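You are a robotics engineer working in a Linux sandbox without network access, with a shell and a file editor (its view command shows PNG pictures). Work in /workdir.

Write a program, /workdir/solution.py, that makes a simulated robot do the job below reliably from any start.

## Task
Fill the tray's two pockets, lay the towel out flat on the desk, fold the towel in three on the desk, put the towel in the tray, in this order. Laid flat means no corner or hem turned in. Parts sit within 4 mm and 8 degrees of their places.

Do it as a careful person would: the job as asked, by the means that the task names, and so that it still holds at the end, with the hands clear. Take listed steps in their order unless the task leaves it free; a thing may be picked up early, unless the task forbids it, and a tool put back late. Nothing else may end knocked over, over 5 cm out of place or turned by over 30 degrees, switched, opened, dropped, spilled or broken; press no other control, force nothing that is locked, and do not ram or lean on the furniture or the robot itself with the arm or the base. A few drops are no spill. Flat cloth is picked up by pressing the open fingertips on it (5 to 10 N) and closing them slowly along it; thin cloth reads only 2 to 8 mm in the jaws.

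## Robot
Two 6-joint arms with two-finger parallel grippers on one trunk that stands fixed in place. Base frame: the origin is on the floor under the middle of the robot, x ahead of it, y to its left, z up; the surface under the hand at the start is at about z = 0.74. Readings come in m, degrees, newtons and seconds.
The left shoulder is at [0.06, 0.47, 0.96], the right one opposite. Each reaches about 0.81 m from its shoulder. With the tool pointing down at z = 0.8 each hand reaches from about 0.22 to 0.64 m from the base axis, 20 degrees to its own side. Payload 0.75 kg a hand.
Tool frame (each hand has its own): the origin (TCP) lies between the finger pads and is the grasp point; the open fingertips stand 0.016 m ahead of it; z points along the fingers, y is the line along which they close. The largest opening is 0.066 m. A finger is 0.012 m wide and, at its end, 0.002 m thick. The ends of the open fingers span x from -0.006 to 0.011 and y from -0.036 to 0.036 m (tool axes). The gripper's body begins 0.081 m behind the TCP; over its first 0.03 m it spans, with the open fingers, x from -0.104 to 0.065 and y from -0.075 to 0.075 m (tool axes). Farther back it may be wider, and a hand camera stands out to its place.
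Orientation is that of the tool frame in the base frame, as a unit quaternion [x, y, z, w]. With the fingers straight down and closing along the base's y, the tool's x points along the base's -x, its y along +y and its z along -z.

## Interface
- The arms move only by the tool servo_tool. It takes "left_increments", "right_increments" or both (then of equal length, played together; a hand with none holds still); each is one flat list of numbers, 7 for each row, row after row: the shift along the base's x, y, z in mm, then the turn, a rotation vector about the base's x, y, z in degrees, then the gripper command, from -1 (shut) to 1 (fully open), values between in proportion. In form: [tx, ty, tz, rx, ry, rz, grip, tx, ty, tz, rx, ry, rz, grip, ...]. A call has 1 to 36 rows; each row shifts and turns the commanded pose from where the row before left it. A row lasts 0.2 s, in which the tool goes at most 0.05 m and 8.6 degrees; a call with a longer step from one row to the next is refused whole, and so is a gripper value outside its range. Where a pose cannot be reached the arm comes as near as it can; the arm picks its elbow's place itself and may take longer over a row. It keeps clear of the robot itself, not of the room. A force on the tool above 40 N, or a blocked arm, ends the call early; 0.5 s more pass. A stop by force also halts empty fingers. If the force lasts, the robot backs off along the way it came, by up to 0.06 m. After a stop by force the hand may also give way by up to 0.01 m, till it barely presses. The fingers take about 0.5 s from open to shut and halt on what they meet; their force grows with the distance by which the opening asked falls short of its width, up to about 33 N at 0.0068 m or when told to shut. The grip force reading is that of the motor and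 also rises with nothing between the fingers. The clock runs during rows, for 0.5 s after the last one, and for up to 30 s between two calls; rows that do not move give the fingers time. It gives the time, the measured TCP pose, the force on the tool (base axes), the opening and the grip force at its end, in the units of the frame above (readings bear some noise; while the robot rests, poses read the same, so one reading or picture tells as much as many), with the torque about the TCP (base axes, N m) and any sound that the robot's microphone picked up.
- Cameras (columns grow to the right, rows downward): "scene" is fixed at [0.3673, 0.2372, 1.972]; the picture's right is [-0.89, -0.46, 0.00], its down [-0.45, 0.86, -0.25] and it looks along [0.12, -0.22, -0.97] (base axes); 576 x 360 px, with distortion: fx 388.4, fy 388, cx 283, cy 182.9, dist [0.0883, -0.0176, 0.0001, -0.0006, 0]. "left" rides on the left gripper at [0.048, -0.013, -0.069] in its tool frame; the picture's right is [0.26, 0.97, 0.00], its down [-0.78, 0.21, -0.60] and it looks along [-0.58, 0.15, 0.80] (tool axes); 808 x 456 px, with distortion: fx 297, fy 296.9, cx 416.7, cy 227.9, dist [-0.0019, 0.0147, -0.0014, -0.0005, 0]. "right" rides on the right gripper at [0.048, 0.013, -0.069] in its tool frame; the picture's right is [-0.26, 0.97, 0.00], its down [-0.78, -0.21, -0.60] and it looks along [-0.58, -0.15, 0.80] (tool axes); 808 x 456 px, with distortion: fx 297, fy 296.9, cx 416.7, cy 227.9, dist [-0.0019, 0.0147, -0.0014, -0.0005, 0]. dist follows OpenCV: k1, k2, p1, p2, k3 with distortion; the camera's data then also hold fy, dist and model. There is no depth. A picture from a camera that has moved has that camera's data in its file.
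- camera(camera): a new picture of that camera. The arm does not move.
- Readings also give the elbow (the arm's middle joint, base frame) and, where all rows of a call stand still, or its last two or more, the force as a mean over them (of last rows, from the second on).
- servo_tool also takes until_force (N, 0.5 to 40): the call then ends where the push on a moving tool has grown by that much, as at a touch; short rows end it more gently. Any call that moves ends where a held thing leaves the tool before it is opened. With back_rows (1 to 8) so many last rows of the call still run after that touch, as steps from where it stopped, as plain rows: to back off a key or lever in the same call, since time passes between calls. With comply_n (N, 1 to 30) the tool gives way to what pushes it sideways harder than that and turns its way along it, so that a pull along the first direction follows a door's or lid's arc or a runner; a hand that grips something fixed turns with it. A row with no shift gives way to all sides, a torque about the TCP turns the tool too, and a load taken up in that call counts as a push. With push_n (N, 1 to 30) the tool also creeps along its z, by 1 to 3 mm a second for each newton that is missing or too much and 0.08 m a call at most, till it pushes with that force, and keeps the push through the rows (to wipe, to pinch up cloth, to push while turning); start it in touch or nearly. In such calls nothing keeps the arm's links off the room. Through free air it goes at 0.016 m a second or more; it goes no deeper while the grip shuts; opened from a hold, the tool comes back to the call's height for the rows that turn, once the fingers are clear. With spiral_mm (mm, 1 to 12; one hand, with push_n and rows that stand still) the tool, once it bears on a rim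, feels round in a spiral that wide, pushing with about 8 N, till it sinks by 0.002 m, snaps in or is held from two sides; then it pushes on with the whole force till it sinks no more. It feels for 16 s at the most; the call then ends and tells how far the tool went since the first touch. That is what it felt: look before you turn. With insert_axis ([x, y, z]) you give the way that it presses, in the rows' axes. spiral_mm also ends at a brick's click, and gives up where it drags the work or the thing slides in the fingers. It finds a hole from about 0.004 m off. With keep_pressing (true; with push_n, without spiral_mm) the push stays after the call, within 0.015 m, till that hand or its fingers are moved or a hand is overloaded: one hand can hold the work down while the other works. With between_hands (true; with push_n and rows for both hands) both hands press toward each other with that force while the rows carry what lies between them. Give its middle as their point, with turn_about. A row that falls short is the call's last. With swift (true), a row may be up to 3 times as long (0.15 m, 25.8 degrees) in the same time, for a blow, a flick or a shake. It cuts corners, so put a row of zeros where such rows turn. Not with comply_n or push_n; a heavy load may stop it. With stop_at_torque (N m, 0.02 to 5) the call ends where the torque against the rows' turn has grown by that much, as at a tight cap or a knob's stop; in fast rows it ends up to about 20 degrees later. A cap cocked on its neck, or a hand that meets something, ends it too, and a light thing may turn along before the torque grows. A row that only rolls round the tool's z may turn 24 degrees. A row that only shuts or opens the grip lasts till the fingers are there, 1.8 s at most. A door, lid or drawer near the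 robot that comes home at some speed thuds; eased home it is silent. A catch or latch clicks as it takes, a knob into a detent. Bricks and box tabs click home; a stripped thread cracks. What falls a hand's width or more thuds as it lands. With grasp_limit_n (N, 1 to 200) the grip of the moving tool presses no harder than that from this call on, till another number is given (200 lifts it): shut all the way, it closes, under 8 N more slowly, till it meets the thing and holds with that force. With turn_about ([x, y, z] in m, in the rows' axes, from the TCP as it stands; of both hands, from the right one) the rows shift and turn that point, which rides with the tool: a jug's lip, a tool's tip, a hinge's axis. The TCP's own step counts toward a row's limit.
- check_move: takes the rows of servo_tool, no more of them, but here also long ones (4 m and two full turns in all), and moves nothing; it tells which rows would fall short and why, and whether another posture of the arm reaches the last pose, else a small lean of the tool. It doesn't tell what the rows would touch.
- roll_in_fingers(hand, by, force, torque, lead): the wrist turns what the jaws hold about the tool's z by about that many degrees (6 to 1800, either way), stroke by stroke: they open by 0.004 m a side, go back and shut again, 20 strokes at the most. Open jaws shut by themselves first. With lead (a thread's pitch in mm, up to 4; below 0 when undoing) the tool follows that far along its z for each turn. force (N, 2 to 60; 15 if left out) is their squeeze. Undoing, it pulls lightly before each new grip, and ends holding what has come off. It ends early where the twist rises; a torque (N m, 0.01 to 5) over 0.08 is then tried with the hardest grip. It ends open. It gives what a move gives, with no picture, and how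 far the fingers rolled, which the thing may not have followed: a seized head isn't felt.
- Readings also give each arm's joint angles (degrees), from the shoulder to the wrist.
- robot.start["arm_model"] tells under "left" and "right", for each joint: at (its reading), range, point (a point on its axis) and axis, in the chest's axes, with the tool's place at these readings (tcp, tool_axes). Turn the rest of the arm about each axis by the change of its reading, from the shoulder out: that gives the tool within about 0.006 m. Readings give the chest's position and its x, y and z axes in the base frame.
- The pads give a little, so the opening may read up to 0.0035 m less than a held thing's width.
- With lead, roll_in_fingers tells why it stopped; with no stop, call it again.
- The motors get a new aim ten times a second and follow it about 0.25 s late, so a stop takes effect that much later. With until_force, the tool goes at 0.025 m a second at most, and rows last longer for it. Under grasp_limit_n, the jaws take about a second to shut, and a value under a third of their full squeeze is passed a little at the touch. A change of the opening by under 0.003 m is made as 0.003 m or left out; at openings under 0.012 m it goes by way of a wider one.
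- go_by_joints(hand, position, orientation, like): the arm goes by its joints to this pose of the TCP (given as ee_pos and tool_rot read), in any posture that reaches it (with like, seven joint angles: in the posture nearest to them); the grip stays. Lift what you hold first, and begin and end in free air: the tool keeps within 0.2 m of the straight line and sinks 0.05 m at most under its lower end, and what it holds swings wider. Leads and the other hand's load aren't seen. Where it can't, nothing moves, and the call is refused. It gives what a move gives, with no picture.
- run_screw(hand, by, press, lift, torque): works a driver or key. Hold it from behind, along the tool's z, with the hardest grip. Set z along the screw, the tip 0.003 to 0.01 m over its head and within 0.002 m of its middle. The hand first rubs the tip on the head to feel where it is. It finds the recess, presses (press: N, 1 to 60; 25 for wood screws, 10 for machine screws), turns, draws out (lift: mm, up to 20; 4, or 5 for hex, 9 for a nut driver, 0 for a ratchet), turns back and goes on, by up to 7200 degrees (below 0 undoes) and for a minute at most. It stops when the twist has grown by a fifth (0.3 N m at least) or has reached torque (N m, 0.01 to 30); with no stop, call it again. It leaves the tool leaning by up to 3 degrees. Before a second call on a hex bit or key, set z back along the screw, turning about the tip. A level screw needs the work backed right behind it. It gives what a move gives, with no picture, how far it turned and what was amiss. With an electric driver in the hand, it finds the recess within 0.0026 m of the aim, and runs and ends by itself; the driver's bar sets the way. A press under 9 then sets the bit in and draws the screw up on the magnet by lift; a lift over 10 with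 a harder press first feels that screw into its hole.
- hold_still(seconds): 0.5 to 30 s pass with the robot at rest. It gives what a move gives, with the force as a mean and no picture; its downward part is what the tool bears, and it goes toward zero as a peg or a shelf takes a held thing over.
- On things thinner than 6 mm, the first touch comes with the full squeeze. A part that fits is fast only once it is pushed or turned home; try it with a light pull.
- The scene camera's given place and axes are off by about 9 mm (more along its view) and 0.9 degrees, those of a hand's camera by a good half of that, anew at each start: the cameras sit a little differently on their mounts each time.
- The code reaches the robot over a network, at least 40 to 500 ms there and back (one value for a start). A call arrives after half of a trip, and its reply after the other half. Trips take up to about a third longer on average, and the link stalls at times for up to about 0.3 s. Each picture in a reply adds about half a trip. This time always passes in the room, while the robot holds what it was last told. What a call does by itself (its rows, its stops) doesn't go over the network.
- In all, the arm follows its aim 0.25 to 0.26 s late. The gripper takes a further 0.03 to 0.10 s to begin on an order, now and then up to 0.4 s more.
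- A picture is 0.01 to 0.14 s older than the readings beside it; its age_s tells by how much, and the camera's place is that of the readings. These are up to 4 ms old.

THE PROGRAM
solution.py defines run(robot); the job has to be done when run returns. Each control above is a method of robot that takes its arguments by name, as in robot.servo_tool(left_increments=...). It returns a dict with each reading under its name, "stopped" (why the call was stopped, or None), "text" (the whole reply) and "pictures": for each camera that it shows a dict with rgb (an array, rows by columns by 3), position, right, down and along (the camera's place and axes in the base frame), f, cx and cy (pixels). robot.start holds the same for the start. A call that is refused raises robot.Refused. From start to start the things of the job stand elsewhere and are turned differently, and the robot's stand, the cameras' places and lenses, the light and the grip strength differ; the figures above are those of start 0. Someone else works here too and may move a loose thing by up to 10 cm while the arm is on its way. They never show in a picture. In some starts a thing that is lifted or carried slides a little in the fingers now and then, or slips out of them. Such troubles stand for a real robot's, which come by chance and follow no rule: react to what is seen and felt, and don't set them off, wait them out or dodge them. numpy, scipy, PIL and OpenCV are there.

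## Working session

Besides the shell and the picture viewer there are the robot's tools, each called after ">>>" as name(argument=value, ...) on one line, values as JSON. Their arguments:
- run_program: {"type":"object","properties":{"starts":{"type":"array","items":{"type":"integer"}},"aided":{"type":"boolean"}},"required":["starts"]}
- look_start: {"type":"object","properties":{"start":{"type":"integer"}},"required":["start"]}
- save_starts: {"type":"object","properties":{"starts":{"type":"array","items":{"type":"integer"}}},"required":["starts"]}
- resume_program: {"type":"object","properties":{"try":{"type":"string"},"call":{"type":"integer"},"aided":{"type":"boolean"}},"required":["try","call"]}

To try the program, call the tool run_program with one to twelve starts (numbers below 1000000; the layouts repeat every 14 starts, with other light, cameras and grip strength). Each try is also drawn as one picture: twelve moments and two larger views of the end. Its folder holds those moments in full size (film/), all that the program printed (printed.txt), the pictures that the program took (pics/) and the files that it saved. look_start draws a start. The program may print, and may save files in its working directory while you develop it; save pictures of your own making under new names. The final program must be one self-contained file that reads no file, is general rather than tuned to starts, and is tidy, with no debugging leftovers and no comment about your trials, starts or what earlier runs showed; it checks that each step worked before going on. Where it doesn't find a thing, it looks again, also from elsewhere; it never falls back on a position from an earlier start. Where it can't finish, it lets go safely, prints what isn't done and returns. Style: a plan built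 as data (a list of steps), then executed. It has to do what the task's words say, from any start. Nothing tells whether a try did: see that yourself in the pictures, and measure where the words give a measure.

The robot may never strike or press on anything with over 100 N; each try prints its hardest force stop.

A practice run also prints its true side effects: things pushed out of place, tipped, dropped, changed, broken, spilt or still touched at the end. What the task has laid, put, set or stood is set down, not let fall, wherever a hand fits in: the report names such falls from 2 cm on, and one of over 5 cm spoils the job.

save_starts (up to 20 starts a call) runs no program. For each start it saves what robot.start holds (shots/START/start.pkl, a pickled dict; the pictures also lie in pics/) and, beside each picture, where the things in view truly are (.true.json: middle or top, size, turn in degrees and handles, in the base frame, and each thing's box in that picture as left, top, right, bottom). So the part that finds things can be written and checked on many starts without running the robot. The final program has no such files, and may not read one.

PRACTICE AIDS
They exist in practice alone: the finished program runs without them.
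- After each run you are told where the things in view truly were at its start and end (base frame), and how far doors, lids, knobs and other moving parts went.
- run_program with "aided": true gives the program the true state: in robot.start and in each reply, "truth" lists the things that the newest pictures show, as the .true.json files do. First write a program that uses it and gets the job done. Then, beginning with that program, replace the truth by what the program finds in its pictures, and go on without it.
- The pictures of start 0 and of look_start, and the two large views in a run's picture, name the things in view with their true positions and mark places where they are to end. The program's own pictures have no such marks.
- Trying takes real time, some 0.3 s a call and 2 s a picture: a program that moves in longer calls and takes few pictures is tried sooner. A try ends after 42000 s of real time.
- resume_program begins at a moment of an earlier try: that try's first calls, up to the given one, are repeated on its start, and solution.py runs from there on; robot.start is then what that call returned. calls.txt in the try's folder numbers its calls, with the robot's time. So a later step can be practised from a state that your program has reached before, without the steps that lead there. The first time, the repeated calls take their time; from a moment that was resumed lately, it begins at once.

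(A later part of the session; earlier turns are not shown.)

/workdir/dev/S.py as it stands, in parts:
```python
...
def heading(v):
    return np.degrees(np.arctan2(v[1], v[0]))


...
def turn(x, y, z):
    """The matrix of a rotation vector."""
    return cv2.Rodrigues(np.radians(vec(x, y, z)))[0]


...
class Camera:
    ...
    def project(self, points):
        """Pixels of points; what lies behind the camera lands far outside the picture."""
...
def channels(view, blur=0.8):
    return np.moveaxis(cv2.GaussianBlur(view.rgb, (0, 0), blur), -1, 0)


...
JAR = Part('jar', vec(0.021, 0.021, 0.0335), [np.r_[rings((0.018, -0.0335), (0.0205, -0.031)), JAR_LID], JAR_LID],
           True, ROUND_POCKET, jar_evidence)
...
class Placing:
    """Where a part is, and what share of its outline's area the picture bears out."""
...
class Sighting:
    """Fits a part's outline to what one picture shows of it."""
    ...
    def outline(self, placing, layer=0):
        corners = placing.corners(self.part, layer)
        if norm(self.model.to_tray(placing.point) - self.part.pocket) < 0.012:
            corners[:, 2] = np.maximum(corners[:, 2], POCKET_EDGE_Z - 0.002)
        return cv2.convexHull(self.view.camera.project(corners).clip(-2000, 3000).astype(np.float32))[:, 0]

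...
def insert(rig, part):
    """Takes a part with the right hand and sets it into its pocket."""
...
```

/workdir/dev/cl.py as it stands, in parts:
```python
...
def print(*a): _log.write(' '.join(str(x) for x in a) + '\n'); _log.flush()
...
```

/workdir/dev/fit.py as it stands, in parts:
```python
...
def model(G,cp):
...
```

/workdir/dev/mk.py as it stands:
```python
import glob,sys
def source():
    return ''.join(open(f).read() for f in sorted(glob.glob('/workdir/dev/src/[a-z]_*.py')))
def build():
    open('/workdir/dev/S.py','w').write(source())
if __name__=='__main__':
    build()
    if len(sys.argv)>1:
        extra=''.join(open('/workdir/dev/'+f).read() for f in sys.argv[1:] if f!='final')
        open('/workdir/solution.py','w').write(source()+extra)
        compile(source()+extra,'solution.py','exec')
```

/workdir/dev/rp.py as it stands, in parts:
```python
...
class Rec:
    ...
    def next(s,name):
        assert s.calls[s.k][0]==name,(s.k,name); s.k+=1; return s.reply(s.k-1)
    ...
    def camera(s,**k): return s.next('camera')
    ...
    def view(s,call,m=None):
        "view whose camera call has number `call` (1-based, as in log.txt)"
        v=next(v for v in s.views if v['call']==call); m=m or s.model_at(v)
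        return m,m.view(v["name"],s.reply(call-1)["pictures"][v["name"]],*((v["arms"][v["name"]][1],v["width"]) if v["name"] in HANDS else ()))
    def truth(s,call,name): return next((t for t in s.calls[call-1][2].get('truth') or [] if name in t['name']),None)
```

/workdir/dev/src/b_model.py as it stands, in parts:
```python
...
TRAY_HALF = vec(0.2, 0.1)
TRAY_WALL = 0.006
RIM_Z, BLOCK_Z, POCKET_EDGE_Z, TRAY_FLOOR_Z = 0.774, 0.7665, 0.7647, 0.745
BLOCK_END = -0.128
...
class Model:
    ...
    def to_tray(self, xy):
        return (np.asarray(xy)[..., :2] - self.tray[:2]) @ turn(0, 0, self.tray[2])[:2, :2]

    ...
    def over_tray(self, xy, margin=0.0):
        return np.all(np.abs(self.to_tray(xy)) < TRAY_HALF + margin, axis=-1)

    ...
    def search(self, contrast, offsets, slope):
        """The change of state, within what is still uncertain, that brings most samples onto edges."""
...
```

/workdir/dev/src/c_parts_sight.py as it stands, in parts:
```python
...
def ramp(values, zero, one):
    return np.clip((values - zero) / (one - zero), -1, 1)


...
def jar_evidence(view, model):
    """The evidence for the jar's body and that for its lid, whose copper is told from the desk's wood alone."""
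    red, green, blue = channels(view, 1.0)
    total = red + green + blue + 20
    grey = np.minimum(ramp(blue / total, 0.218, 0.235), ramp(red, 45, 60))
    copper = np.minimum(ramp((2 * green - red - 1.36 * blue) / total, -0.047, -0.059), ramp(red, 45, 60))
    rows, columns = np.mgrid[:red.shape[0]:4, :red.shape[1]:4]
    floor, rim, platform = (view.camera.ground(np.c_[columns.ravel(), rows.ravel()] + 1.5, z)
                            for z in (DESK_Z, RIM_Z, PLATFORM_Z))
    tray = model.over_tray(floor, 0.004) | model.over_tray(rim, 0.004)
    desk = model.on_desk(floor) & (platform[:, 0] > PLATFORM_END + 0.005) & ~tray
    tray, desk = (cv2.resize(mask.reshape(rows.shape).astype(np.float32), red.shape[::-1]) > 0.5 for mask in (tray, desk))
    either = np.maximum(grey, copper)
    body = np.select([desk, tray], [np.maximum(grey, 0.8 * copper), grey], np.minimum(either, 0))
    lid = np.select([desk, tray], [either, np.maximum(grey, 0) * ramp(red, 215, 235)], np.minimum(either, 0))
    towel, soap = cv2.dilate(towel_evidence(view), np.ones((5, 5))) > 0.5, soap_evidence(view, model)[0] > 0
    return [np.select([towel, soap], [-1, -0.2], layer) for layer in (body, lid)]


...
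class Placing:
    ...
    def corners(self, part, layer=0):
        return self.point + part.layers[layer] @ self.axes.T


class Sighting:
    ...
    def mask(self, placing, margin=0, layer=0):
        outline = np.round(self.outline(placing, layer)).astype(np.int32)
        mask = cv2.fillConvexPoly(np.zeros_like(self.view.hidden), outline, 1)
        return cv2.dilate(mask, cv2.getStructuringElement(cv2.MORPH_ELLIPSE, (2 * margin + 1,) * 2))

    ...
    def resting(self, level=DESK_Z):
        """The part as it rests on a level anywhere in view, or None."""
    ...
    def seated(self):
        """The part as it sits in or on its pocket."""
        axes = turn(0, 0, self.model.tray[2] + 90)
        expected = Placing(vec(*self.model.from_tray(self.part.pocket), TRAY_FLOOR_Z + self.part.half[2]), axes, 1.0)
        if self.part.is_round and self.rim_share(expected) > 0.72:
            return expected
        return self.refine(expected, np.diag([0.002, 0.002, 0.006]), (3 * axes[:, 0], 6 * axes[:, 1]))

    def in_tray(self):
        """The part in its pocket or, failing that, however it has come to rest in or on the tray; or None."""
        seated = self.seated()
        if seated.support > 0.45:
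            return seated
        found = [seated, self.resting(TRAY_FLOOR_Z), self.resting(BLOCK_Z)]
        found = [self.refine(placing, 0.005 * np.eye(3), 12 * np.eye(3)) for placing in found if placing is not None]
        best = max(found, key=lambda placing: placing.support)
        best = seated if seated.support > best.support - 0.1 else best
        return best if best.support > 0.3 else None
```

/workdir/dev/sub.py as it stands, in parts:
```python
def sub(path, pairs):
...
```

>>> resume_program(try="026_start140", call=46, aided=true)

```text
start 140: the program ran to its end; ended at 212 s after 68 calls; force stops 5, the hardest at 50 N; side effects: none; picture: runs/027_start140/film.png
truly, at the start (base frame, m): bath salts jar middle [0.303, 0.163, 0.773], turned 178.0 degrees; wrapped soap middle [0.385, 0.344, 0.765], turned -104.0 degrees; towel middle [0.63, 0.278, 0.761], its own corners [[0.619, 0.344, 0.743], [0.543, 0.234, 0.743], [0.751, 0.171, 0.743], [0.646, 0.396, 0.76]], 29% lying open; desk top [0.549, -0.04, 0.74], turned -90.0 degrees; tray top [0.528, -0.385, 0.745], turned -90.0 degrees
truly, at the end (base frame, m): bath salts jar middle [0.432, -0.445, 0.766], turned 91.0 degrees; wrapped soap middle [0.385, 0.344, 0.765], turned -104.0 degrees; towel middle [0.63, 0.278, 0.761], its own corners [[0.619, 0.344, 0.743], [0.543, 0.234, 0.743], [0.751, 0.171, 0.743], [0.646, 0.396, 0.76]], 29% lying open; desk top [0.549, -0.04, 0.74], turned -90.0 degrees; tray top [0.524, -0.38, 0.745], turned -89.0 degrees; gift tray middle [0.491, -0.38, 0.757], turned -89.0 degrees
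```

>>> resume_program(try="026_start144", call=45, aided=true)

```text
start 144: the program ran to its end; ended at 219 s after 64 calls; force stops 0; side effects: none; picture: runs/028_start144/film.png
truly, at the start (base frame, m): bath salts jar middle [0.334, 0.278, 0.773], turned 91.0 degrees; wrapped soap middle [0.284, 0.439, 0.765], turned 98.0 degrees; towel middle [0.552, 0.306, 0.76], its own corners [[0.52, 0.36, 0.743], [0.475, 0.242, 0.743], [0.687, 0.297, 0.743], [0.484, 0.371, 0.745]], 27% lying open; desk top [0.499, 0.01, 0.74], turned -90.0 degrees; tray top [0.478, -0.335, 0.745], turned -90.0 degrees; gift tray middle [0.445, -0.335, 0.757], turned -90.0 degrees
truly, at the end (base frame, m): bath salts jar middle [0.344, -0.317, 0.779], turned 34.0 degrees; wrapped soap middle [0.284, 0.439, 0.765], turned 98.0 degrees; towel middle [0.552, 0.306, 0.76], its own corners [[0.52, 0.36, 0.743], [0.475, 0.242, 0.743], [0.687, 0.297, 0.743], [0.484, 0.371, 0.745]], 27% lying open; desk top [0.499, 0.01, 0.74], turned -90.0 degrees; tray top [0.478, -0.335, 0.745], turned -90.0 degrees; gift tray middle [0.445, -0.335, 0.757], turned -90.0 degrees
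```

```bash
cd /workdir; cut -c1-200 runs/027_start140/log.txt | head -60; echo; cut -c1-200 runs/028_start144/log.txt | head -40; ls runs/027_start140/pics runs/028_start144/pics | head -80 | tr '\n' ' '
```

```text
   0.0 #0 > survey 
  99.9 #17 < survey = None tray [ 0.492 -0.386  0.046] desk [[ 0.247 -0.535]
 [ 0.843  0.456]] TRUE ([0.495, -0.385, 0.757], -90.0) 
  99.9 #17 > bring  jar
  99.9 #17  > find  jar
 103.9 #21   < sight  jar left = None TRUE [ 434. -455.  766.] tilt 90 yaw -88.0 pocket off [ 100. -118.] [0.6s]
 103.9 #21   < sight  jar right = None TRUE [ 434. -455.  766.] tilt 90 yaw -88.0 pocket off [ 100. -118.] [0.6s]
 109.3 #25   < sight  jar left = None TRUE [ 434. -455.  766.] tilt 90 yaw -88.0 pocket off [ 100. -118.] [0.7s]
 109.3 #25   < sight  jar right = P([ 416.7 -455.7  766.1] tilt 84.5 yaw -30.7 sup 0.77) TRUE [ 434. -455.  766.] tilt 90 yaw -88.0 pocket off [ 100. -118.] [2.3s]
 109.3 #25  > stand_up  jar
 116.9 #26   > pick  right jar
 120.8 #28    < sight  jar right = P([ 414.4 -455.6  772.1] tilt 82.4 yaw -51.2 sup 0.76) TRUE [ 434. -455.  766.] tilt 90 yaw -88.0 pocket off [ 100. -118.] [3.9s]
 128.9 #31    settle 2 [0.9 0.1 0. ] [-0.4  0.2  0. ]
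 139.9 #32 Could not bring the jar to the right hand: the fingers did not close on the jar.
 139.9 #32 > free_hands 
 144.2 #35 > bring  jar
 144.2 #35  > find  jar
 148.0 #39   < sight  jar left = None TRUE [ 432. -445.  766.] tilt 90 yaw 91.0 pocket off [ 100.9 -112. ] [0.6s]
 148.0 #39   < sight  jar right = P([ 414.6 -446.   774.8] tilt 88.2 yaw 48.7 sup 0.75) TRUE [ 432. -445.  766.] tilt 90 yaw 91.0 pocket off [ 100.9 -112. ] [2.8s]
 148.0 #39  > stand_up  jar
 156.0 #40   > pick  right jar
 159.8 #42    < sight  jar right = P([ 412.3 -445.   772.3] tilt 82.5 yaw -14.1 sup 0.72) TRUE [ 432. -445.  766.] tilt 90 yaw 91.0 pocket off [ 100.9 -112. ] [4.3s]
 166.6 #43    STOPPED stopped in row 6 (right hand): the force on the tool passed its limit at 49 N (the readings are from after the stop); the commanded pose is now the measured one
 166.6 #43 Could not bring the jar to the right hand: stopped in row 6 (right hand): the force on the tool passed its limit at 49 N (the readings are from after the stop); the commanded pose is now th
 166.6 #43 > free_hands 
 169.6 #45 > bring  jar
 169.6 #45  > stand_up  jar
 169.6 #45   > pick  right jar
 171.0 #47    < sight  jar right = P([ 411.6 -445.   772.1] tilt 80.6 yaw -39.9 sup 0.77) TRUE [ 432. -445.  766.] tilt 90 yaw 91.0 pocket off [ 100.9 -112. ] [3.0s]
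 176.7 #48    STOPPED stopped in row 6 (right hand): the force on the tool passed its limit at 40 N (the readings are from after the stop); the commanded pose is now the measured one
 176.7 #48 Could not bring the jar to the right hand: stopped in row 6 (right hand): the force on the tool passed its limit at 40 N (the readings are from after the stop); the commanded pose is now th
 176.7 #48 > free_hands 
 179.8 #50 > bring  jar
 179.8 #50  > stand_up  jar
 179.8 #50   > pick  right jar
 181.2 #52    < sight  jar right = P([ 411.5 -445.1  772.9] tilt 80.8 yaw 15.6 sup 0.74) TRUE [ 432. -445.  766.] tilt 90 yaw 91.0 pocket off [ 100.9 -112. ] [3.4s]
 187.2 #53    STOPPED stopped in row 6 (right hand): the force on the tool passed its limit at 46 N (the readings are from after the stop); the commanded pose is now the measured one
 187.2 #53 Could not bring the jar to the right hand: stopped in row 6 (right hand): the force on the tool passed its limit at 46 N (the readings are from after the stop); the commanded pose is now th
 187.2 #53 > free_hands 
 190.3 #55 > bring  jar
 190.3 #55  > stand_up  jar
 190.3 #55   > pick  right jar
 191.8 #57    < sight  jar right = P([ 411.5 -445.   771.3] tilt 80.3 yaw -27.1 sup 0.76) TRUE [ 432. -445.  766.] tilt 90 yaw 91.0 pocket off [ 100.9 -112. ] [3.7s]
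 198.1 #58    STOPPED stopped in row 6 (right hand): the force on the tool passed its limit at 45 N (the readings are from after the stop); the commanded pose is now the measured one
 198.1 #58 Could not bring the jar to the right hand: stopped in row 6 (right hand): the force on the tool passed its limit at 45 N (the readings are from after the stop); the commanded pose is now th
 198.1 #58 > free_hands 
 201.1 #60 > bring  jar
 201.1 #60  > stand_up  jar
 201.1 #60   > pick  right jar
 202.5 #62    < sight  jar right = P([ 412.  -445.2  771.8] tilt 81.2 yaw -29.5 sup 0.72) TRUE [ 432. -445.  766.] tilt 90 yaw 91.0 pocket off [ 100.9 -112. ] [3.4s]
 208.5 #63    STOPPED stopped in row 6 (right hand): the force on the tool passed its limit at 50 N (the readings are from after the stop); the commanded pose is now the measured one
 208.5 #63 Could not bring the jar to the right hand: stopped in row 6 (right hand): the force on the tool passed its limit at 50 N (the readings are from after the stop); the commanded pose is now th
 208.5 #63 > free_hands 
 211.8 #65 Not done: bring the jar to the right hand; set the jar into its pocket

   0.0 #0 > survey 
 116.0 #17 < survey = None tray [ 0.445 -0.337 -0.015] desk [[ 0.201 -0.486]
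 [ 0.796  0.502]] TRUE ([0.445, -0.335, 0.757], -90.0) 
 116.0 #17 > bring  jar
 116.0 #17  > find  jar
 121.0 #21   < sight  jar left = None TRUE [ 344. -317.  779.] tilt 0 yaw 34.0 pocket off [ 60. -30.] [0.6s]
 121.0 #21   < sight  jar right = None TRUE [ 344. -317.  779.] tilt 0 yaw 34.0 pocket off [ 60. -30.] [0.5s]
 127.6 #25   < sight  jar left = None TRUE [ 344. -317.  779.] tilt 0 yaw 34.0 pocket off [ 60. -30.] [0.2s]
 127.6 #25   < sight  jar right = P([ 341.6 -325.6  799.5] tilt 6.5 yaw 2.0 sup 0.81) TRUE [ 344. -317.  779.] tilt 0 yaw 34.0 pocket off [ 60. -30.] [1.8s]
 127.6 #25 > insert  jar
 135.8 #26  > pick  right jar
 137.9 #28   < sight  jar right = P([ 337.9 -303.8  779.6] tilt 67.4 yaw 74.2 sup 0.75) TRUE [ 344. -317.  779.] tilt 0 yaw 34.0 pocket off [ 60. -30.] [2.2s]
 142.5 #30   < sight  jar right = P([ 284.3 -286.5  783.3] tilt 5.6 yaw 89.9 sup 0.40) TRUE [ 344. -317.  779.] tilt 0 yaw 34.0 pocket off [ 60. -30.] [2.0s]
 147.4 #32   < sight  jar right = None TRUE [ 344. -317.  779.] tilt 0 yaw 34.0 pocket off [ 60. -30.] [1.9s]
 151.4 #34   < sight  jar right = P([ 344.1 -320.   782.6] tilt 4.3 yaw 2.8 sup 0.60) TRUE [ 344. -317.  779.] tilt 0 yaw 34.0 pocket off [ 60. -30.] [1.8s]
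 158.8 #36   < sight  jar right = P([ 284.3 -287.1  782.5] tilt 2.8 yaw 90.0 sup 0.35) TRUE [ 344. -317.  779.] tilt 0 yaw 34.0 pocket off [ 60. -30.] [1.8s]
 163.4 #38   < sight  jar right = None TRUE [ 344. -317.  779.] tilt 0 yaw 34.0 pocket off [ 60. -30.] [1.9s]
 167.3 #40   < sight  jar right = P([ 345.5 -318.9  782.2] tilt 3.8 yaw -1.0 sup 0.62) TRUE [ 344. -317.  779.] tilt 0 yaw 34.0 pocket off [ 60. -30.] [1.9s]
 167.3 #40 Could not set the jar into its pocket: the jar does not stay in one place.
 167.3 #40 > free_hands 
 175.4 #42 > bring  jar
 175.4 #42 > insert  jar
 175.4 #42  > pick  right jar
 177.5 #44   < sight  jar right = None TRUE [ 344. -317.  779.] tilt 0 yaw 34.0 pocket off [ 60. -30.] [1.8s]
 181.3 #46   < sight  jar right = P([ 286.5 -285.6  784.4] tilt 6.1 yaw 90.1 sup 0.52) TRUE [ 344. -317.  779.] tilt 0 yaw 34.0 pocket off [ 60. -30.] [0.6s]
 184.8 #48   < sight  jar right = P([ 346.6 -320.1  782.7] tilt 4.6 yaw -1.4 sup 0.57) TRUE [ 344. -317.  779.] tilt 0 yaw 34.0 pocket off [ 60. -30.] [1.9s]
 189.8 #50   < sight  jar right = None TRUE [ 344. -317.  779.] tilt 0 yaw 34.0 pocket off [ 60. -30.] [2.1s]
 193.9 #52   < sight  jar right = P([ 287.2 -286.2  786.6] tilt 4.1 yaw 90.1 sup 0.48) TRUE [ 344. -317.  779.] tilt 0 yaw 34.0 pocket off [ 60. -30.] [0.7s]
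 197.4 #54   < sight  jar right = None TRUE [ 344. -317.  779.] tilt 0 yaw 34.0 pocket off [ 60. -30.] [2.0s]
 201.3 #56   < sight  jar right = P([ 285.8 -286.1  786.2] tilt 5.0 yaw 90.1 sup 0.55) TRUE [ 344. -317.  779.] tilt 0 yaw 34.0 pocket off [ 60. -30.] [0.6s]
 204.8 #58   < sight  jar right = None TRUE [ 344. -317.  779.] tilt 0 yaw 34.0 pocket off [ 60. -30.] [1.9s]
 208.7 #60   < sight  jar right = P([ 345.8 -319.6  782.1] tilt 4.9 yaw 0.0 sup 0.62) TRUE [ 344. -317.  779.] tilt 0 yaw 34.0 pocket off [ 60. -30.] [2.3s]
 208.7 #60 Could not set the jar into its pocket: the jar does not stay in one place.
 208.7 #60 > free_hands 
 218.5 #61 Traceback (most recent call last):
  File "solution.py", line 2119, in run
    step.action(rig, *step.arguments)
    ~~~~~~~~~~~^^^^^^^^^^^^^^^^^^^^^^
  File "solution.py", line 2174, in g
    try: r = f(*a, **k)
runs/027_start140/pics: 061_left.json 061_left.png 062_right.json 062_right.png 064_scene.json 064_scene.png 066_left.json 066_left.png 067_right.json 067_right.png 070_left.json 070_left.png 071_right.json 071_right.png 073_left.json 073_left.png 074_right.json 074_right.png 077_left.json 077_left.png 078_right.json 078_right.png 080_left.json 080_left.png 081_right.json 081_right.png 084_left.json 084_left.png 085_right.json 085_right.png 086_scene.json 086_scene.png 088_left.json 088_left.png 089_right.json 089_right.png 090_scene.json 090_scene.png 094_right.json 094_right.png 106_left.json 106_left.png 107_right.json 107_right.png 108_scene.json 108_scene.png 112_right.json 112_right.png 118_right.json 118_right.png 124_right.json 124_right.png 130_right.json 130_right.png 136_right.json 136_right.png  runs/028_start144/pics: 061_left.json 061_left.png 062_right.json 062_right.png 065_scene.json 065_scene.png 067_left.json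 067_left.png 068_right.json 068_right.png 071_left.json 071_left.png 072_right.json 072_right.png 075_left.json 075_left.png 076_right.json 076_right.png 078_left.json 078_left.png 079_right.json 
```

```bash
cd /workdir && cat > dev/t90.py <<'EOF'
import sys; sys.path.insert(0,'dev')
from rp import *
def true_placing(t):
    c=np.array(t['centre'])
    if t['tilt']<45: return Placing(c,np.eye(3))
    return Placing(c,turn(0,0,t['yaw']+90)@turn(0,90,0))
def crop(v,p,w=150):
    px=v.camera.project(p); x,y=np.round(px).astype(int)
    im=np.pad(v.rgb.astype(np.uint8),((400,400),(400,400),(0,0)))
    return im[y+400-w:y+400+w,x+400-w:x+400+w].copy(),np.array([x-w,y-w])
if __name__=='__main__':
    rows=[]
    for run,calls in (('027_start140',(21,25,28,39,42)),('028_start144',(21,25,28,30,32))):
        R=Rec(run); a=[];b=[]
        for c in calls:
            c=next(v['call'] for v in R.views if v['name']=='right' and v['call']>=c-2)
            m,v=R.view(c); t=R.truth(c,'jar'); P=true_placing(t)
            s=Sighting(JAR,v,m)
            im,o=crop(v,P.point); a.append(im[...,::-1])
            ev=np.dstack([np.clip(128+127*s.layers[0],0,255)]*2+[np.clip(128+127*s.layers[1],0,255)]).astype(np.uint8)
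            ev=np.pad(ev,((400,400),(400,400),(0,0)))[o[1]+400:o[1]+700,o[0]+400:o[0]+700].copy()
            cv2.polylines(ev,[np.round(s.outline(P)-o).astype(np.int32)],True,(0,255,0),1); b.append(ev)
        rows+= [np.hstack(a),np.hstack(b)]
    cv2.imwrite('dev/v.png',np.vstack(rows))
EOF
python3 dev/t90.py
```

```text
(no output)
```

View /workdir/dev/v.png

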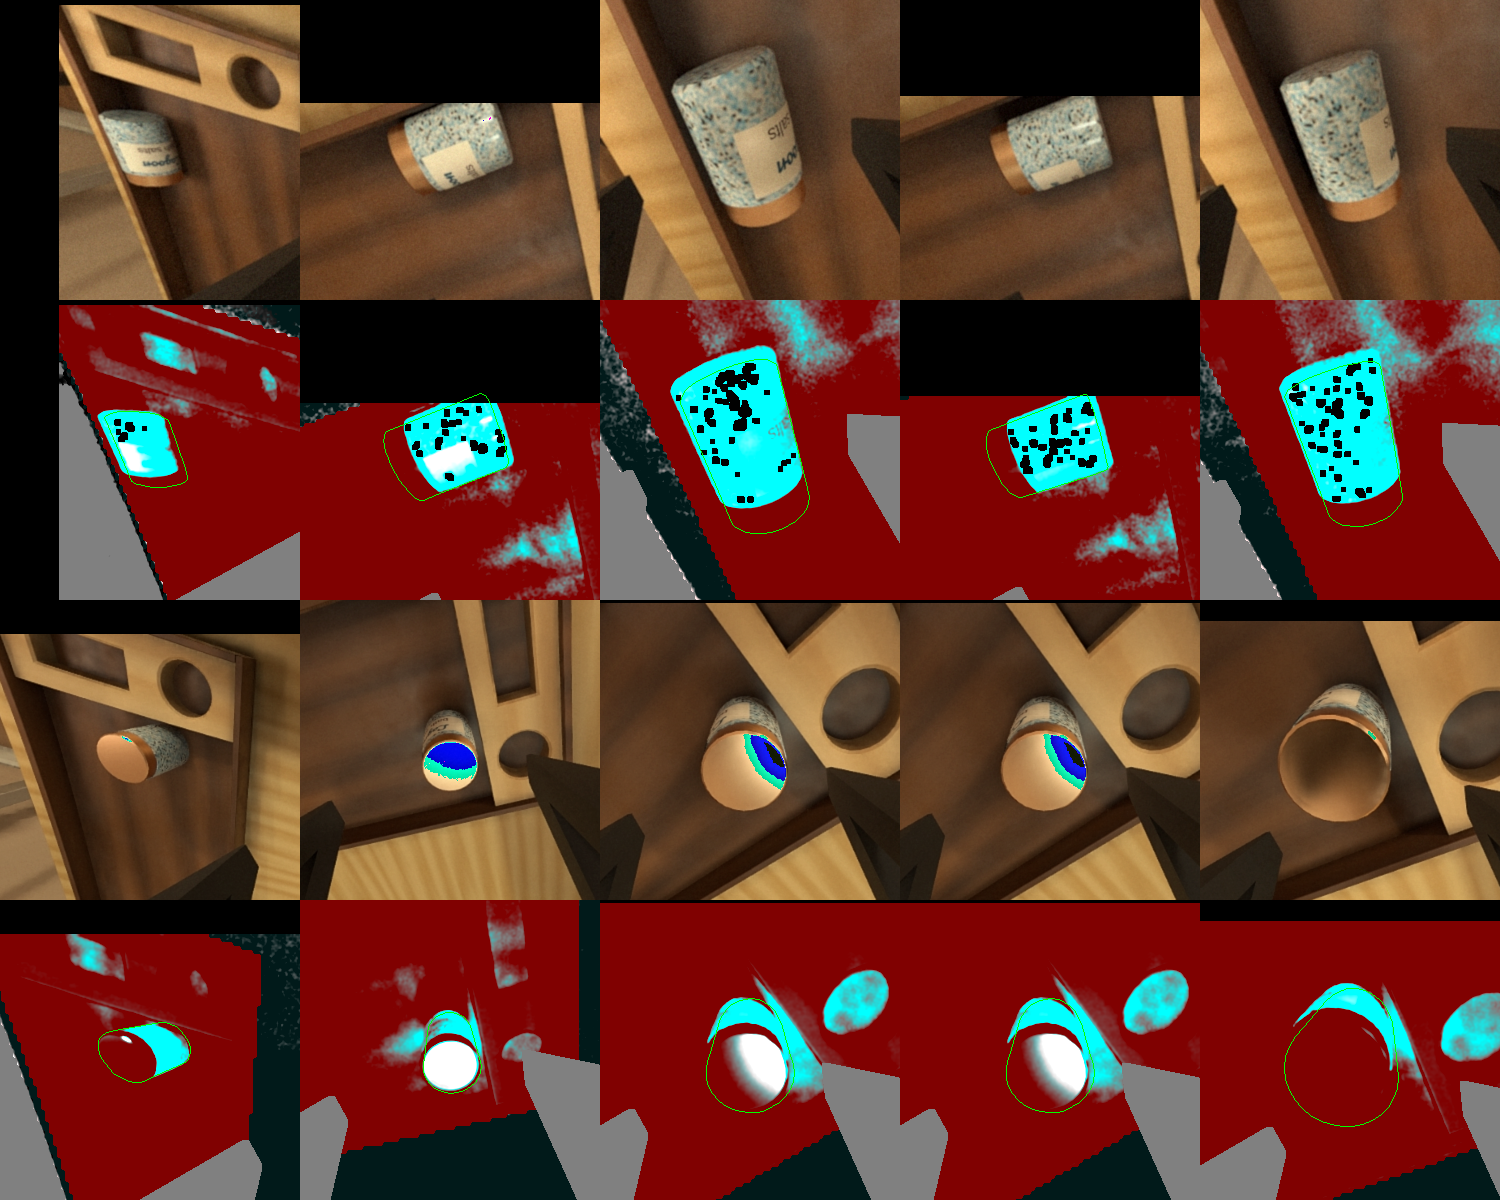

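```bash
cd /workdir && sed -n 1,349p dev/src/b_model.py | grep -n "class View" -A32 | head -90; grep -n "def view" -A28 dev/src/b_model.py; grep -n "TRAY_HALF\|BLOCK_END\|POCKET_EDGE_Z\|^ROOM\|def over_tray" dev/src/b_model.py | head; grep -n "def over_tray" -A4 dev/src/b_model.py
```

```text
80:class View:
81-    """A picture, white-balanced, with the calibrated camera and tool pose that belong to it."""
82-    name: str
83-    rgb: np.ndarray
84-    raw: Camera
85-    joints: np.ndarray
86-    width: float
87-    camera: Camera = None
88-    tool: tuple = None
89-    hidden: np.ndarray = None
90-
91-
92-class Model:
93-    """Estimates the errors of arms and cameras and the places of desk and tray from edges in pictures.
94-
95-    An arm has six joint offsets, a shift, and a turn and a shift of its camera's mount. The
96-    last six numbers of the state are the small errors of one picture alone.
97-    """
98-    ARM = [0.6, 0.3, 0.3, 2.5, 2.5, 2.5] + [0.008] * 3 + [0.6] * 3 + [0.005] * 3
99-    SPREADS = {'left': ARM, 'right': ARM, 'scene': [0.7] * 3 + [0.007] * 3, 'desk': [0.015, 0.015, 0.002, 0.002],
100-               'tray': [0.01, 0.01, 2.0], 'picture': [0.12] * 3 + [0.0004] * 3}
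101-
102-    def __init__(self, start):
103-        ends = np.cumsum([len(s) for s in self.SPREADS.values()])
104-        self.part = {name: np.arange(end - len(s), end) for (name, s), end in zip(self.SPREADS.items(), ends)}
105-        self.scale = np.concatenate(list(self.SPREADS.values()))
106-        self.state = np.zeros(len(self.scale))
107-        self.cov = np.diag(self.scale ** 2)
108-        self.gain = {}
109-        self.random = np.random.default_rng(0)
110-        self.mount = {}
111-        for hand in HANDS:
112-            camera, axes = Camera.of(start['pictures'][hand]), quaternion_axes(start[hand + '_tool_rot'])
162:    def view(self, name, picture, joints=None, width=0.0):
163-        rgb = picture['rgb'].astype(np.float32)
164-        view = View(name, rgb, Camera.of(picture), joints, width)
165-        self.locate(view, self.state)
166-        if name not in self.gain:
167-            colours, seen = from_above(view, Grid((0.3, -0.45), (0.7, 0.45), 0.01), DESK_Z)
168-            colours = colours[seen]
169-            warm = colours[colours[:, 0] > np.median(colours[:, 0])]
170-            self.gain[name] = (DESK_COLOUR / np.median(warm, axis=0)).astype(np.float32)
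171-        rgb *= self.gain[name]
172-        return view
173-
174-    def poses(self, view, state):
175-        if view.name not in HANDS:
176-            errors = state[self.part['scene']]
177-            return view.raw.at(view.raw.place + errors[3:], view.raw.axes @ turn(*errors[:3])), None
178-        errors, own = state[self.part[view.name]], state[self.part['picture']]
179-        point, axes = self.tool(view.name, view.joints, state)
180-        point, axes = point + own[3:], axes @ turn(*own[:3])
181-        place, mount = self.mount[view.name]
182-        return view.raw.at(point + axes @ (place + errors[12:]), axes @ mount @ turn(*errors[9:12])), (point, axes)
183-
184-    def locate(self, view, state):
185-        view.camera, view.tool = self.poses(view, state)
186-        view.hidden = np.zeros(view.rgb.shape[:2], np.uint8)
187-        if view.tool is not None:
188-            for outline in finger_outlines(view.width):
189-                root, outer, inner, heel = view.camera.project(view.tool[0] + outline @ view.tool[1].T)
190-                shape = [outer + 2000 * unit(root - outer), outer, inner, inner + 2000 * unit(heel - inner)]
6:TRAY_HALF = vec(0.2, 0.1)
8:RIM_Z, BLOCK_Z, POCKET_EDGE_Z, TRAY_FLOOR_Z = 0.774, 0.7665, 0.7647, 0.745
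9:BLOCK_END = -0.128
36:    block = vec((BLOCK_END - TRAY_HALF[0] + TRAY_WALL) / 2, 0)
37:    block_half = vec(BLOCK_END - block[0], TRAY_HALF[1] - TRAY_WALL)
41:            outside = sign * eye[axis] > TRAY_HALF[axis]
42:            edges.append(box_side(ON_TRAY, 0, TRAY_HALF, axis, sign, DESK_Z if outside else RIM_Z, 1, 20 + 14 * axis))
50:                edges.append(box_side(ON_TRAY, SLOT, SLOT_HALF, axis, sign, POCKET_EDGE_Z, 1, 10 - 5 * axis))
53:        edges.append(edge(ON_TRAY, (*point, POCKET_EDGE_Z), (*(point + 1e-4 * toward(angle + 90)), POCKET_EDGE_Z),
136:    def over_tray(self, xy, margin=0.0):
136:    def over_tray(self, xy, margin=0.0):
137-        return np.all(np.abs(self.to_tray(xy)) < TRAY_HALF + margin, axis=-1)
138-
139-    def assume(self, name, values):
140-        """Takes a fresh rough estimate of one part and forgets what was known of it."""
```

```bash
cd /workdir && cat > dev/t91.py <<'EOF'
import sys; sys.path.insert(0,'dev')
from t90 import *
rows=[]
for run,calls in (('027_start140',(21,25,28,39,42)),('028_start144',(21,25,28,32,34))):
    R=Rec(run); a=[];b=[];c2=[]
    for c in calls:
        c=next(v['call'] for v in R.views if v['name']=='right' and v['call']>=c-1)
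        m,v=R.view(c); t=R.truth(c,'jar'); P=true_placing(t)
        px=np.round(v.camera.project(P.point)).astype(int)
        def cut(im): return np.pad(np.clip(im,0,255).astype(np.uint8),((400,400),(400,400),(0,0)))[px[1]+250:px[1]+550,px[0]+250:px[0]+550].copy()
        red,green,blue=channels(v,1.0); total=red+green+blue+20
        a.append(cut(v.rgb[...,::-1]))
        b.append(cut(cv2.applyColorMap(np.clip(red,0,255).astype(np.uint8),cv2.COLORMAP_JET)))
        cop=(2*green-red-1.36*blue)/total
        c2.append(cut(cv2.applyColorMap(np.clip((0.02-cop)/0.16*255,0,255).astype(np.uint8),cv2.COLORMAP_JET)))
    rows+=[np.hstack(a),np.hstack(b),np.hstack(c2)]
cv2.imwrite('dev/v.png',cv2.resize(np.vstack(rows),None,fx=0.85,fy=0.85))
EOF
python3 dev/t91.py
```

```text
(no output)
```

View /workdir/dev/v.png

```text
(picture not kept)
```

```bash
cd /workdir; grep -h "sight  jar right" runs/02[016]_start*/log.txt runs/019*/log.txt 2>/dev/null | awk '/pocket off/' | python3 -c "
import sys,re
import numpy as np
v=[]
for l in sys.stdin:
    m=re.search(r'pocket off \[\s*(\S+)\s+(\S+?)\s*\]',l); off=np.hypot(float(m[1]),float(m[2]))
    if off<10:
        s=re.search(r'sup (\S+?)\)',l); z=re.search(r'TRUE \[.*?(\d+)\.\s*\] tilt (\d+)',l)
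        v.append((float(s[1]) if s else -1,z[1],z[2]))
from collections import Counter
print(sorted(Counter(v).items()))
"; sed -n 1,12p dev/src/b_model.py; grep -n "^ROOM" dev/src/*.py
```

```text
[((1.0, '779', '0'), 46)]


# ---------------------------------------------------------------- the tray and the fingers

# In the tray's own frame x runs from the pocket block toward the towel's bay.
TRAY_HALF = vec(0.2, 0.1)
TRAY_WALL = 0.006
RIM_Z, BLOCK_Z, POCKET_EDGE_Z, TRAY_FLOOR_Z = 0.774, 0.7665, 0.7647, 0.745
BLOCK_END = -0.128
ROUND_POCKET, ROUND_POCKET_RADIUS = vec(-0.161, 0.048), 0.022
SLOT, SLOT_HALF = vec(-0.161, -0.038), vec(0.0152, 0.036)

dev/src/b_model.py:304:ROOM = Grid((0.1, -0.66), (0.96, 0.66), 0.004)
```

```bash
cd /workdir && cp -r dev/src dev/src_026 && sed -n 126,139p dev/src/b_model.py && python3 - <<'EOF'
import sys; sys.path.insert(0,'dev')
from sub import sub
sub('b_model.py',[("""        return np.all(np.abs(self.to_tray(xy)) < TRAY_HALF + margin, axis=-1)
""","""        return np.all(np.abs(self.to_tray(xy)) < TRAY_HALF + margin, axis=-1)

    def over_bay(self, xy, margin=0.0):
        return self.over_tray(xy, margin - TRAY_WALL) & (self.to_tray(xy)[..., 0] > BLOCK_END - margin)
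""")])
sub('c_parts_sight.py',[("""    \"\"\"The evidence for the jar's body and that for its lid, whose copper is told from the desk's wood alone.\"\"\"
""","""    \"\"\"The evidence for the jar's body and that for its lid; before the bay's dark floor, all that is bright counts.\"\"\"
"""),
("""    rows, columns = np.mgrid[:red.shape[0]:4, :red.shape[1]:4]
""","""    bright = ramp(green, 82, 102)
    rows, columns = np.mgrid[:red.shape[0]:4, :red.shape[1]:4]
"""),
("""    tray, desk = (cv2.resize(mask.reshape(rows.shape).astype(np.float32), red.shape[::-1]) > 0.5 for mask in (tray, desk))
""","""    bay = model.over_bay(rim, -0.002) & (model.to_tray(floor)[:, 0] > BLOCK_END + 0.002)
    places = [cv2.resize(mask.reshape(rows.shape).astype(np.float32), red.shape[::-1]) > 0.5 for mask in (desk, bay, tray)]
"""),
("""    body = np.select([desk, tray], [np.maximum(grey, 0.8 * copper), grey], np.minimum(either, 0))
    lid = np.select([desk, tray], [either, np.maximum(grey, 0) * ramp(red, 215, 235)], np.minimum(either, 0))
""","""    body = np.select(places, [np.maximum(grey, 0.8 * copper), np.maximum(bright, np.minimum(grey, 0.1)), grey], np.minimum(either, 0))
    lid = np.select(places, [either, np.maximum(bright, -0.2), np.maximum(grey, 0) * ramp(red, 215, 235)], np.minimum(either, 0))
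"""),
("""        seated = self.seated()
        if seated.support > 0.45:
            return seated
        found = [seated, self.resting(TRAY_FLOOR_Z), self.resting(BLOCK_Z)]
""","""        seated = self.seated()
        if seated.support > 0.75:
            return seated
        on_floor = self.resting(TRAY_FLOOR_Z)
        if on_floor is not None and self.model.over_bay(on_floor.corners(self.part), 0.006).all():
            return on_floor
        if seated.support > 0.45:
            return seated
        found = [seated, on_floor, self.resting(BLOCK_Z)]
""")])
EOF
cat > dev/t92.py <<'EOF'
import sys; sys.path.insert(0,'dev')
from t90 import *
tiles=[]
for run in sys.argv[1:]:
    R=Rec(run)
    for vv in R.views:
        if vv['name']!='right' or 'survey' in vv['stack']: continue
        c=vv['call']; m,v=R.view(c); t=R.truth(c,'jar')
        if t is None or not m.over_tray(np.array(t['centre']),0.0): continue
        P=true_placing(t); s=Sighting(JAR,v,m); q=s.in_tray()
        print(run,c,vv['stack'][-1],'None' if q is None else 'err %s tilt %.0f/%d head %.0f/%.0f sup %.2f'%((1000*(q.point-P.point)).round(1),q.tilt,t['tilt'],heading(q.axes[:,2]),t['yaw'],q.support))
        px=np.round(v.camera.project(P.point)).astype(int)
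        im=np.clip(v.rgb[...,::-1],0,255).astype(np.uint8).copy()
        if q is not None:
            cv2.polylines(im,[np.round(s.outline(q)).astype(np.int32)],True,(0,255,0),1); cv2.polylines(im,[np.round(s.outline(q,1)).astype(np.int32)],True,(0,0,255),1)
        px=np.clip(px,-200,(1000,650)); im=np.pad(im,((400,400),(400,400),(0,0)))[px[1]+280:px[1]+520,px[0]+280:px[0]+520].copy()
        cv2.putText(im,'%s %d'%(run[-3:],c),(2,14),0,0.5,(255,255,255)); tiles.append(im)
tiles+=[np.zeros_like(tiles[0])]*(-len(tiles)%7)
cv2.imwrite('dev/v.png',np.vstack([np.hstack(tiles[i:i+7]) for i in range(0,len(tiles),7)]))
EOF
python3 dev/t92.py 027_start140 028_start144
```

```text
    def from_tray(self, xy):
        return self.tray[:2] + np.asarray(xy) @ turn(0, 0, self.tray[2])[:2, :2].T

    def to_tray(self, xy):
        return (np.asarray(xy)[..., :2] - self.tray[:2]) @ turn(0, 0, self.tray[2])[:2, :2]

    def on_desk(self, xy, margin=0.0):
        xy = np.asarray(xy)[..., :2]
        return np.all((xy > self.desk[0] + margin) & (xy < self.desk[1] - margin), axis=-1)

    def over_tray(self, xy, margin=0.0):
        return np.all(np.abs(self.to_tray(xy)) < TRAY_HALF + margin, axis=-1)

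    def assume(self, name, values):
027_start140 20 find err [ 0.7 -5.9  0. ] tilt 90/90 head 3/-88 sup 0.89
027_start140 24 find err [-3.  -1.4  0. ] tilt 90/90 head 3/-88 sup 0.86
027_start140 28 pick err [-4.4 -1.1  0. ] tilt 90/90 head 2/-88 sup 0.84
027_start140 38 find err [-3.9 -1.   0. ] tilt 90/90 head 7/91 sup 0.77
027_start140 42 pick err [-4.8 -0.4  0. ] tilt 90/90 head 2/91 sup 0.83
027_start140 47 pick err [-13.6   0.2  12.5] tilt 0/90 head 0/91 sup 0.78
027_start140 52 pick err [-4.7 -0.8  0. ] tilt 90/90 head 2/91 sup 0.82
027_start140 57 pick err [-15.1   0.8  12.5] tilt 0/90 head 0/91 sup 0.77
027_start140 62 pick err [-4.6 -0.4  0. ] tilt 90/90 head 3/91 sup 0.84
028_start144 20 find err [ 2.6 -3.4 -0.5] tilt 0/0 head 0/34 sup 0.96
028_start144 24 find err [ 1.  -1.4 -0.5] tilt 0/0 head 0/34 sup 0.96
028_start144 28 pick err [ 1.3 -2.1 -0.5] tilt 0/0 head 0/34 sup 0.93
028_start144 30 pick err [-59.9  30.8   2.1] tilt 6/0 head 109/34 sup 0.39
028_start144 32 pick err [ 4.2 -2.6 -0.5] tilt 0/0 head 0/34 sup 0.95
028_start144 34 pick err [ 1.6 -3.2 -0.5] tilt 0/0 head 0/34 sup 0.96
028_start144 36 pick err [ 2.1 -1.4 -0.5] tilt 0/0 head 0/34 sup 0.96
028_start144 38 pick err [ 3.6 -2.8 -0.5] tilt 0/0 head 0/34 sup 0.94
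028_start144 40 pick err [ 3.5 -1.9 -0.5] tilt 0/0 head 0/34 sup 0.96
028_start144 44 pick err [ 1.5 -2.2 -0.5] tilt 0/0 head 0/34 sup 0.96
028_start144 46 pick err [ 2.3 -1.6 -0.5] tilt 0/0 head 0/34 sup 0.96
028_start144 48 pick err [ 6.6 -4.7 -0.5] tilt 0/0 head 0/34 sup 0.93
028_start144 50 pick err [ 1.2 -2.4 -0.5] tilt 0/0 head 0/34 sup 0.96
028_start144 52 pick err [ 2.4 -1.3 -0.5] tilt 0/0 head 0/34 sup 0.96
028_start144 54 pick err [ 3.6 -2.5 -0.5] tilt 0/0 head 0/34 sup 0.95
028_start144 56 pick err [ 3.3 -1.9 -0.5] tilt 0/0 head 0/34 sup 0.96
028_start144 58 pick err [ 4.7 -4.  -0.5] tilt 0/0 head 0/34 sup 0.92
028_start144 60 pick err [ 4.9 -3.5 -0.5] tilt 0/0 head 0/34 sup 0.95
```

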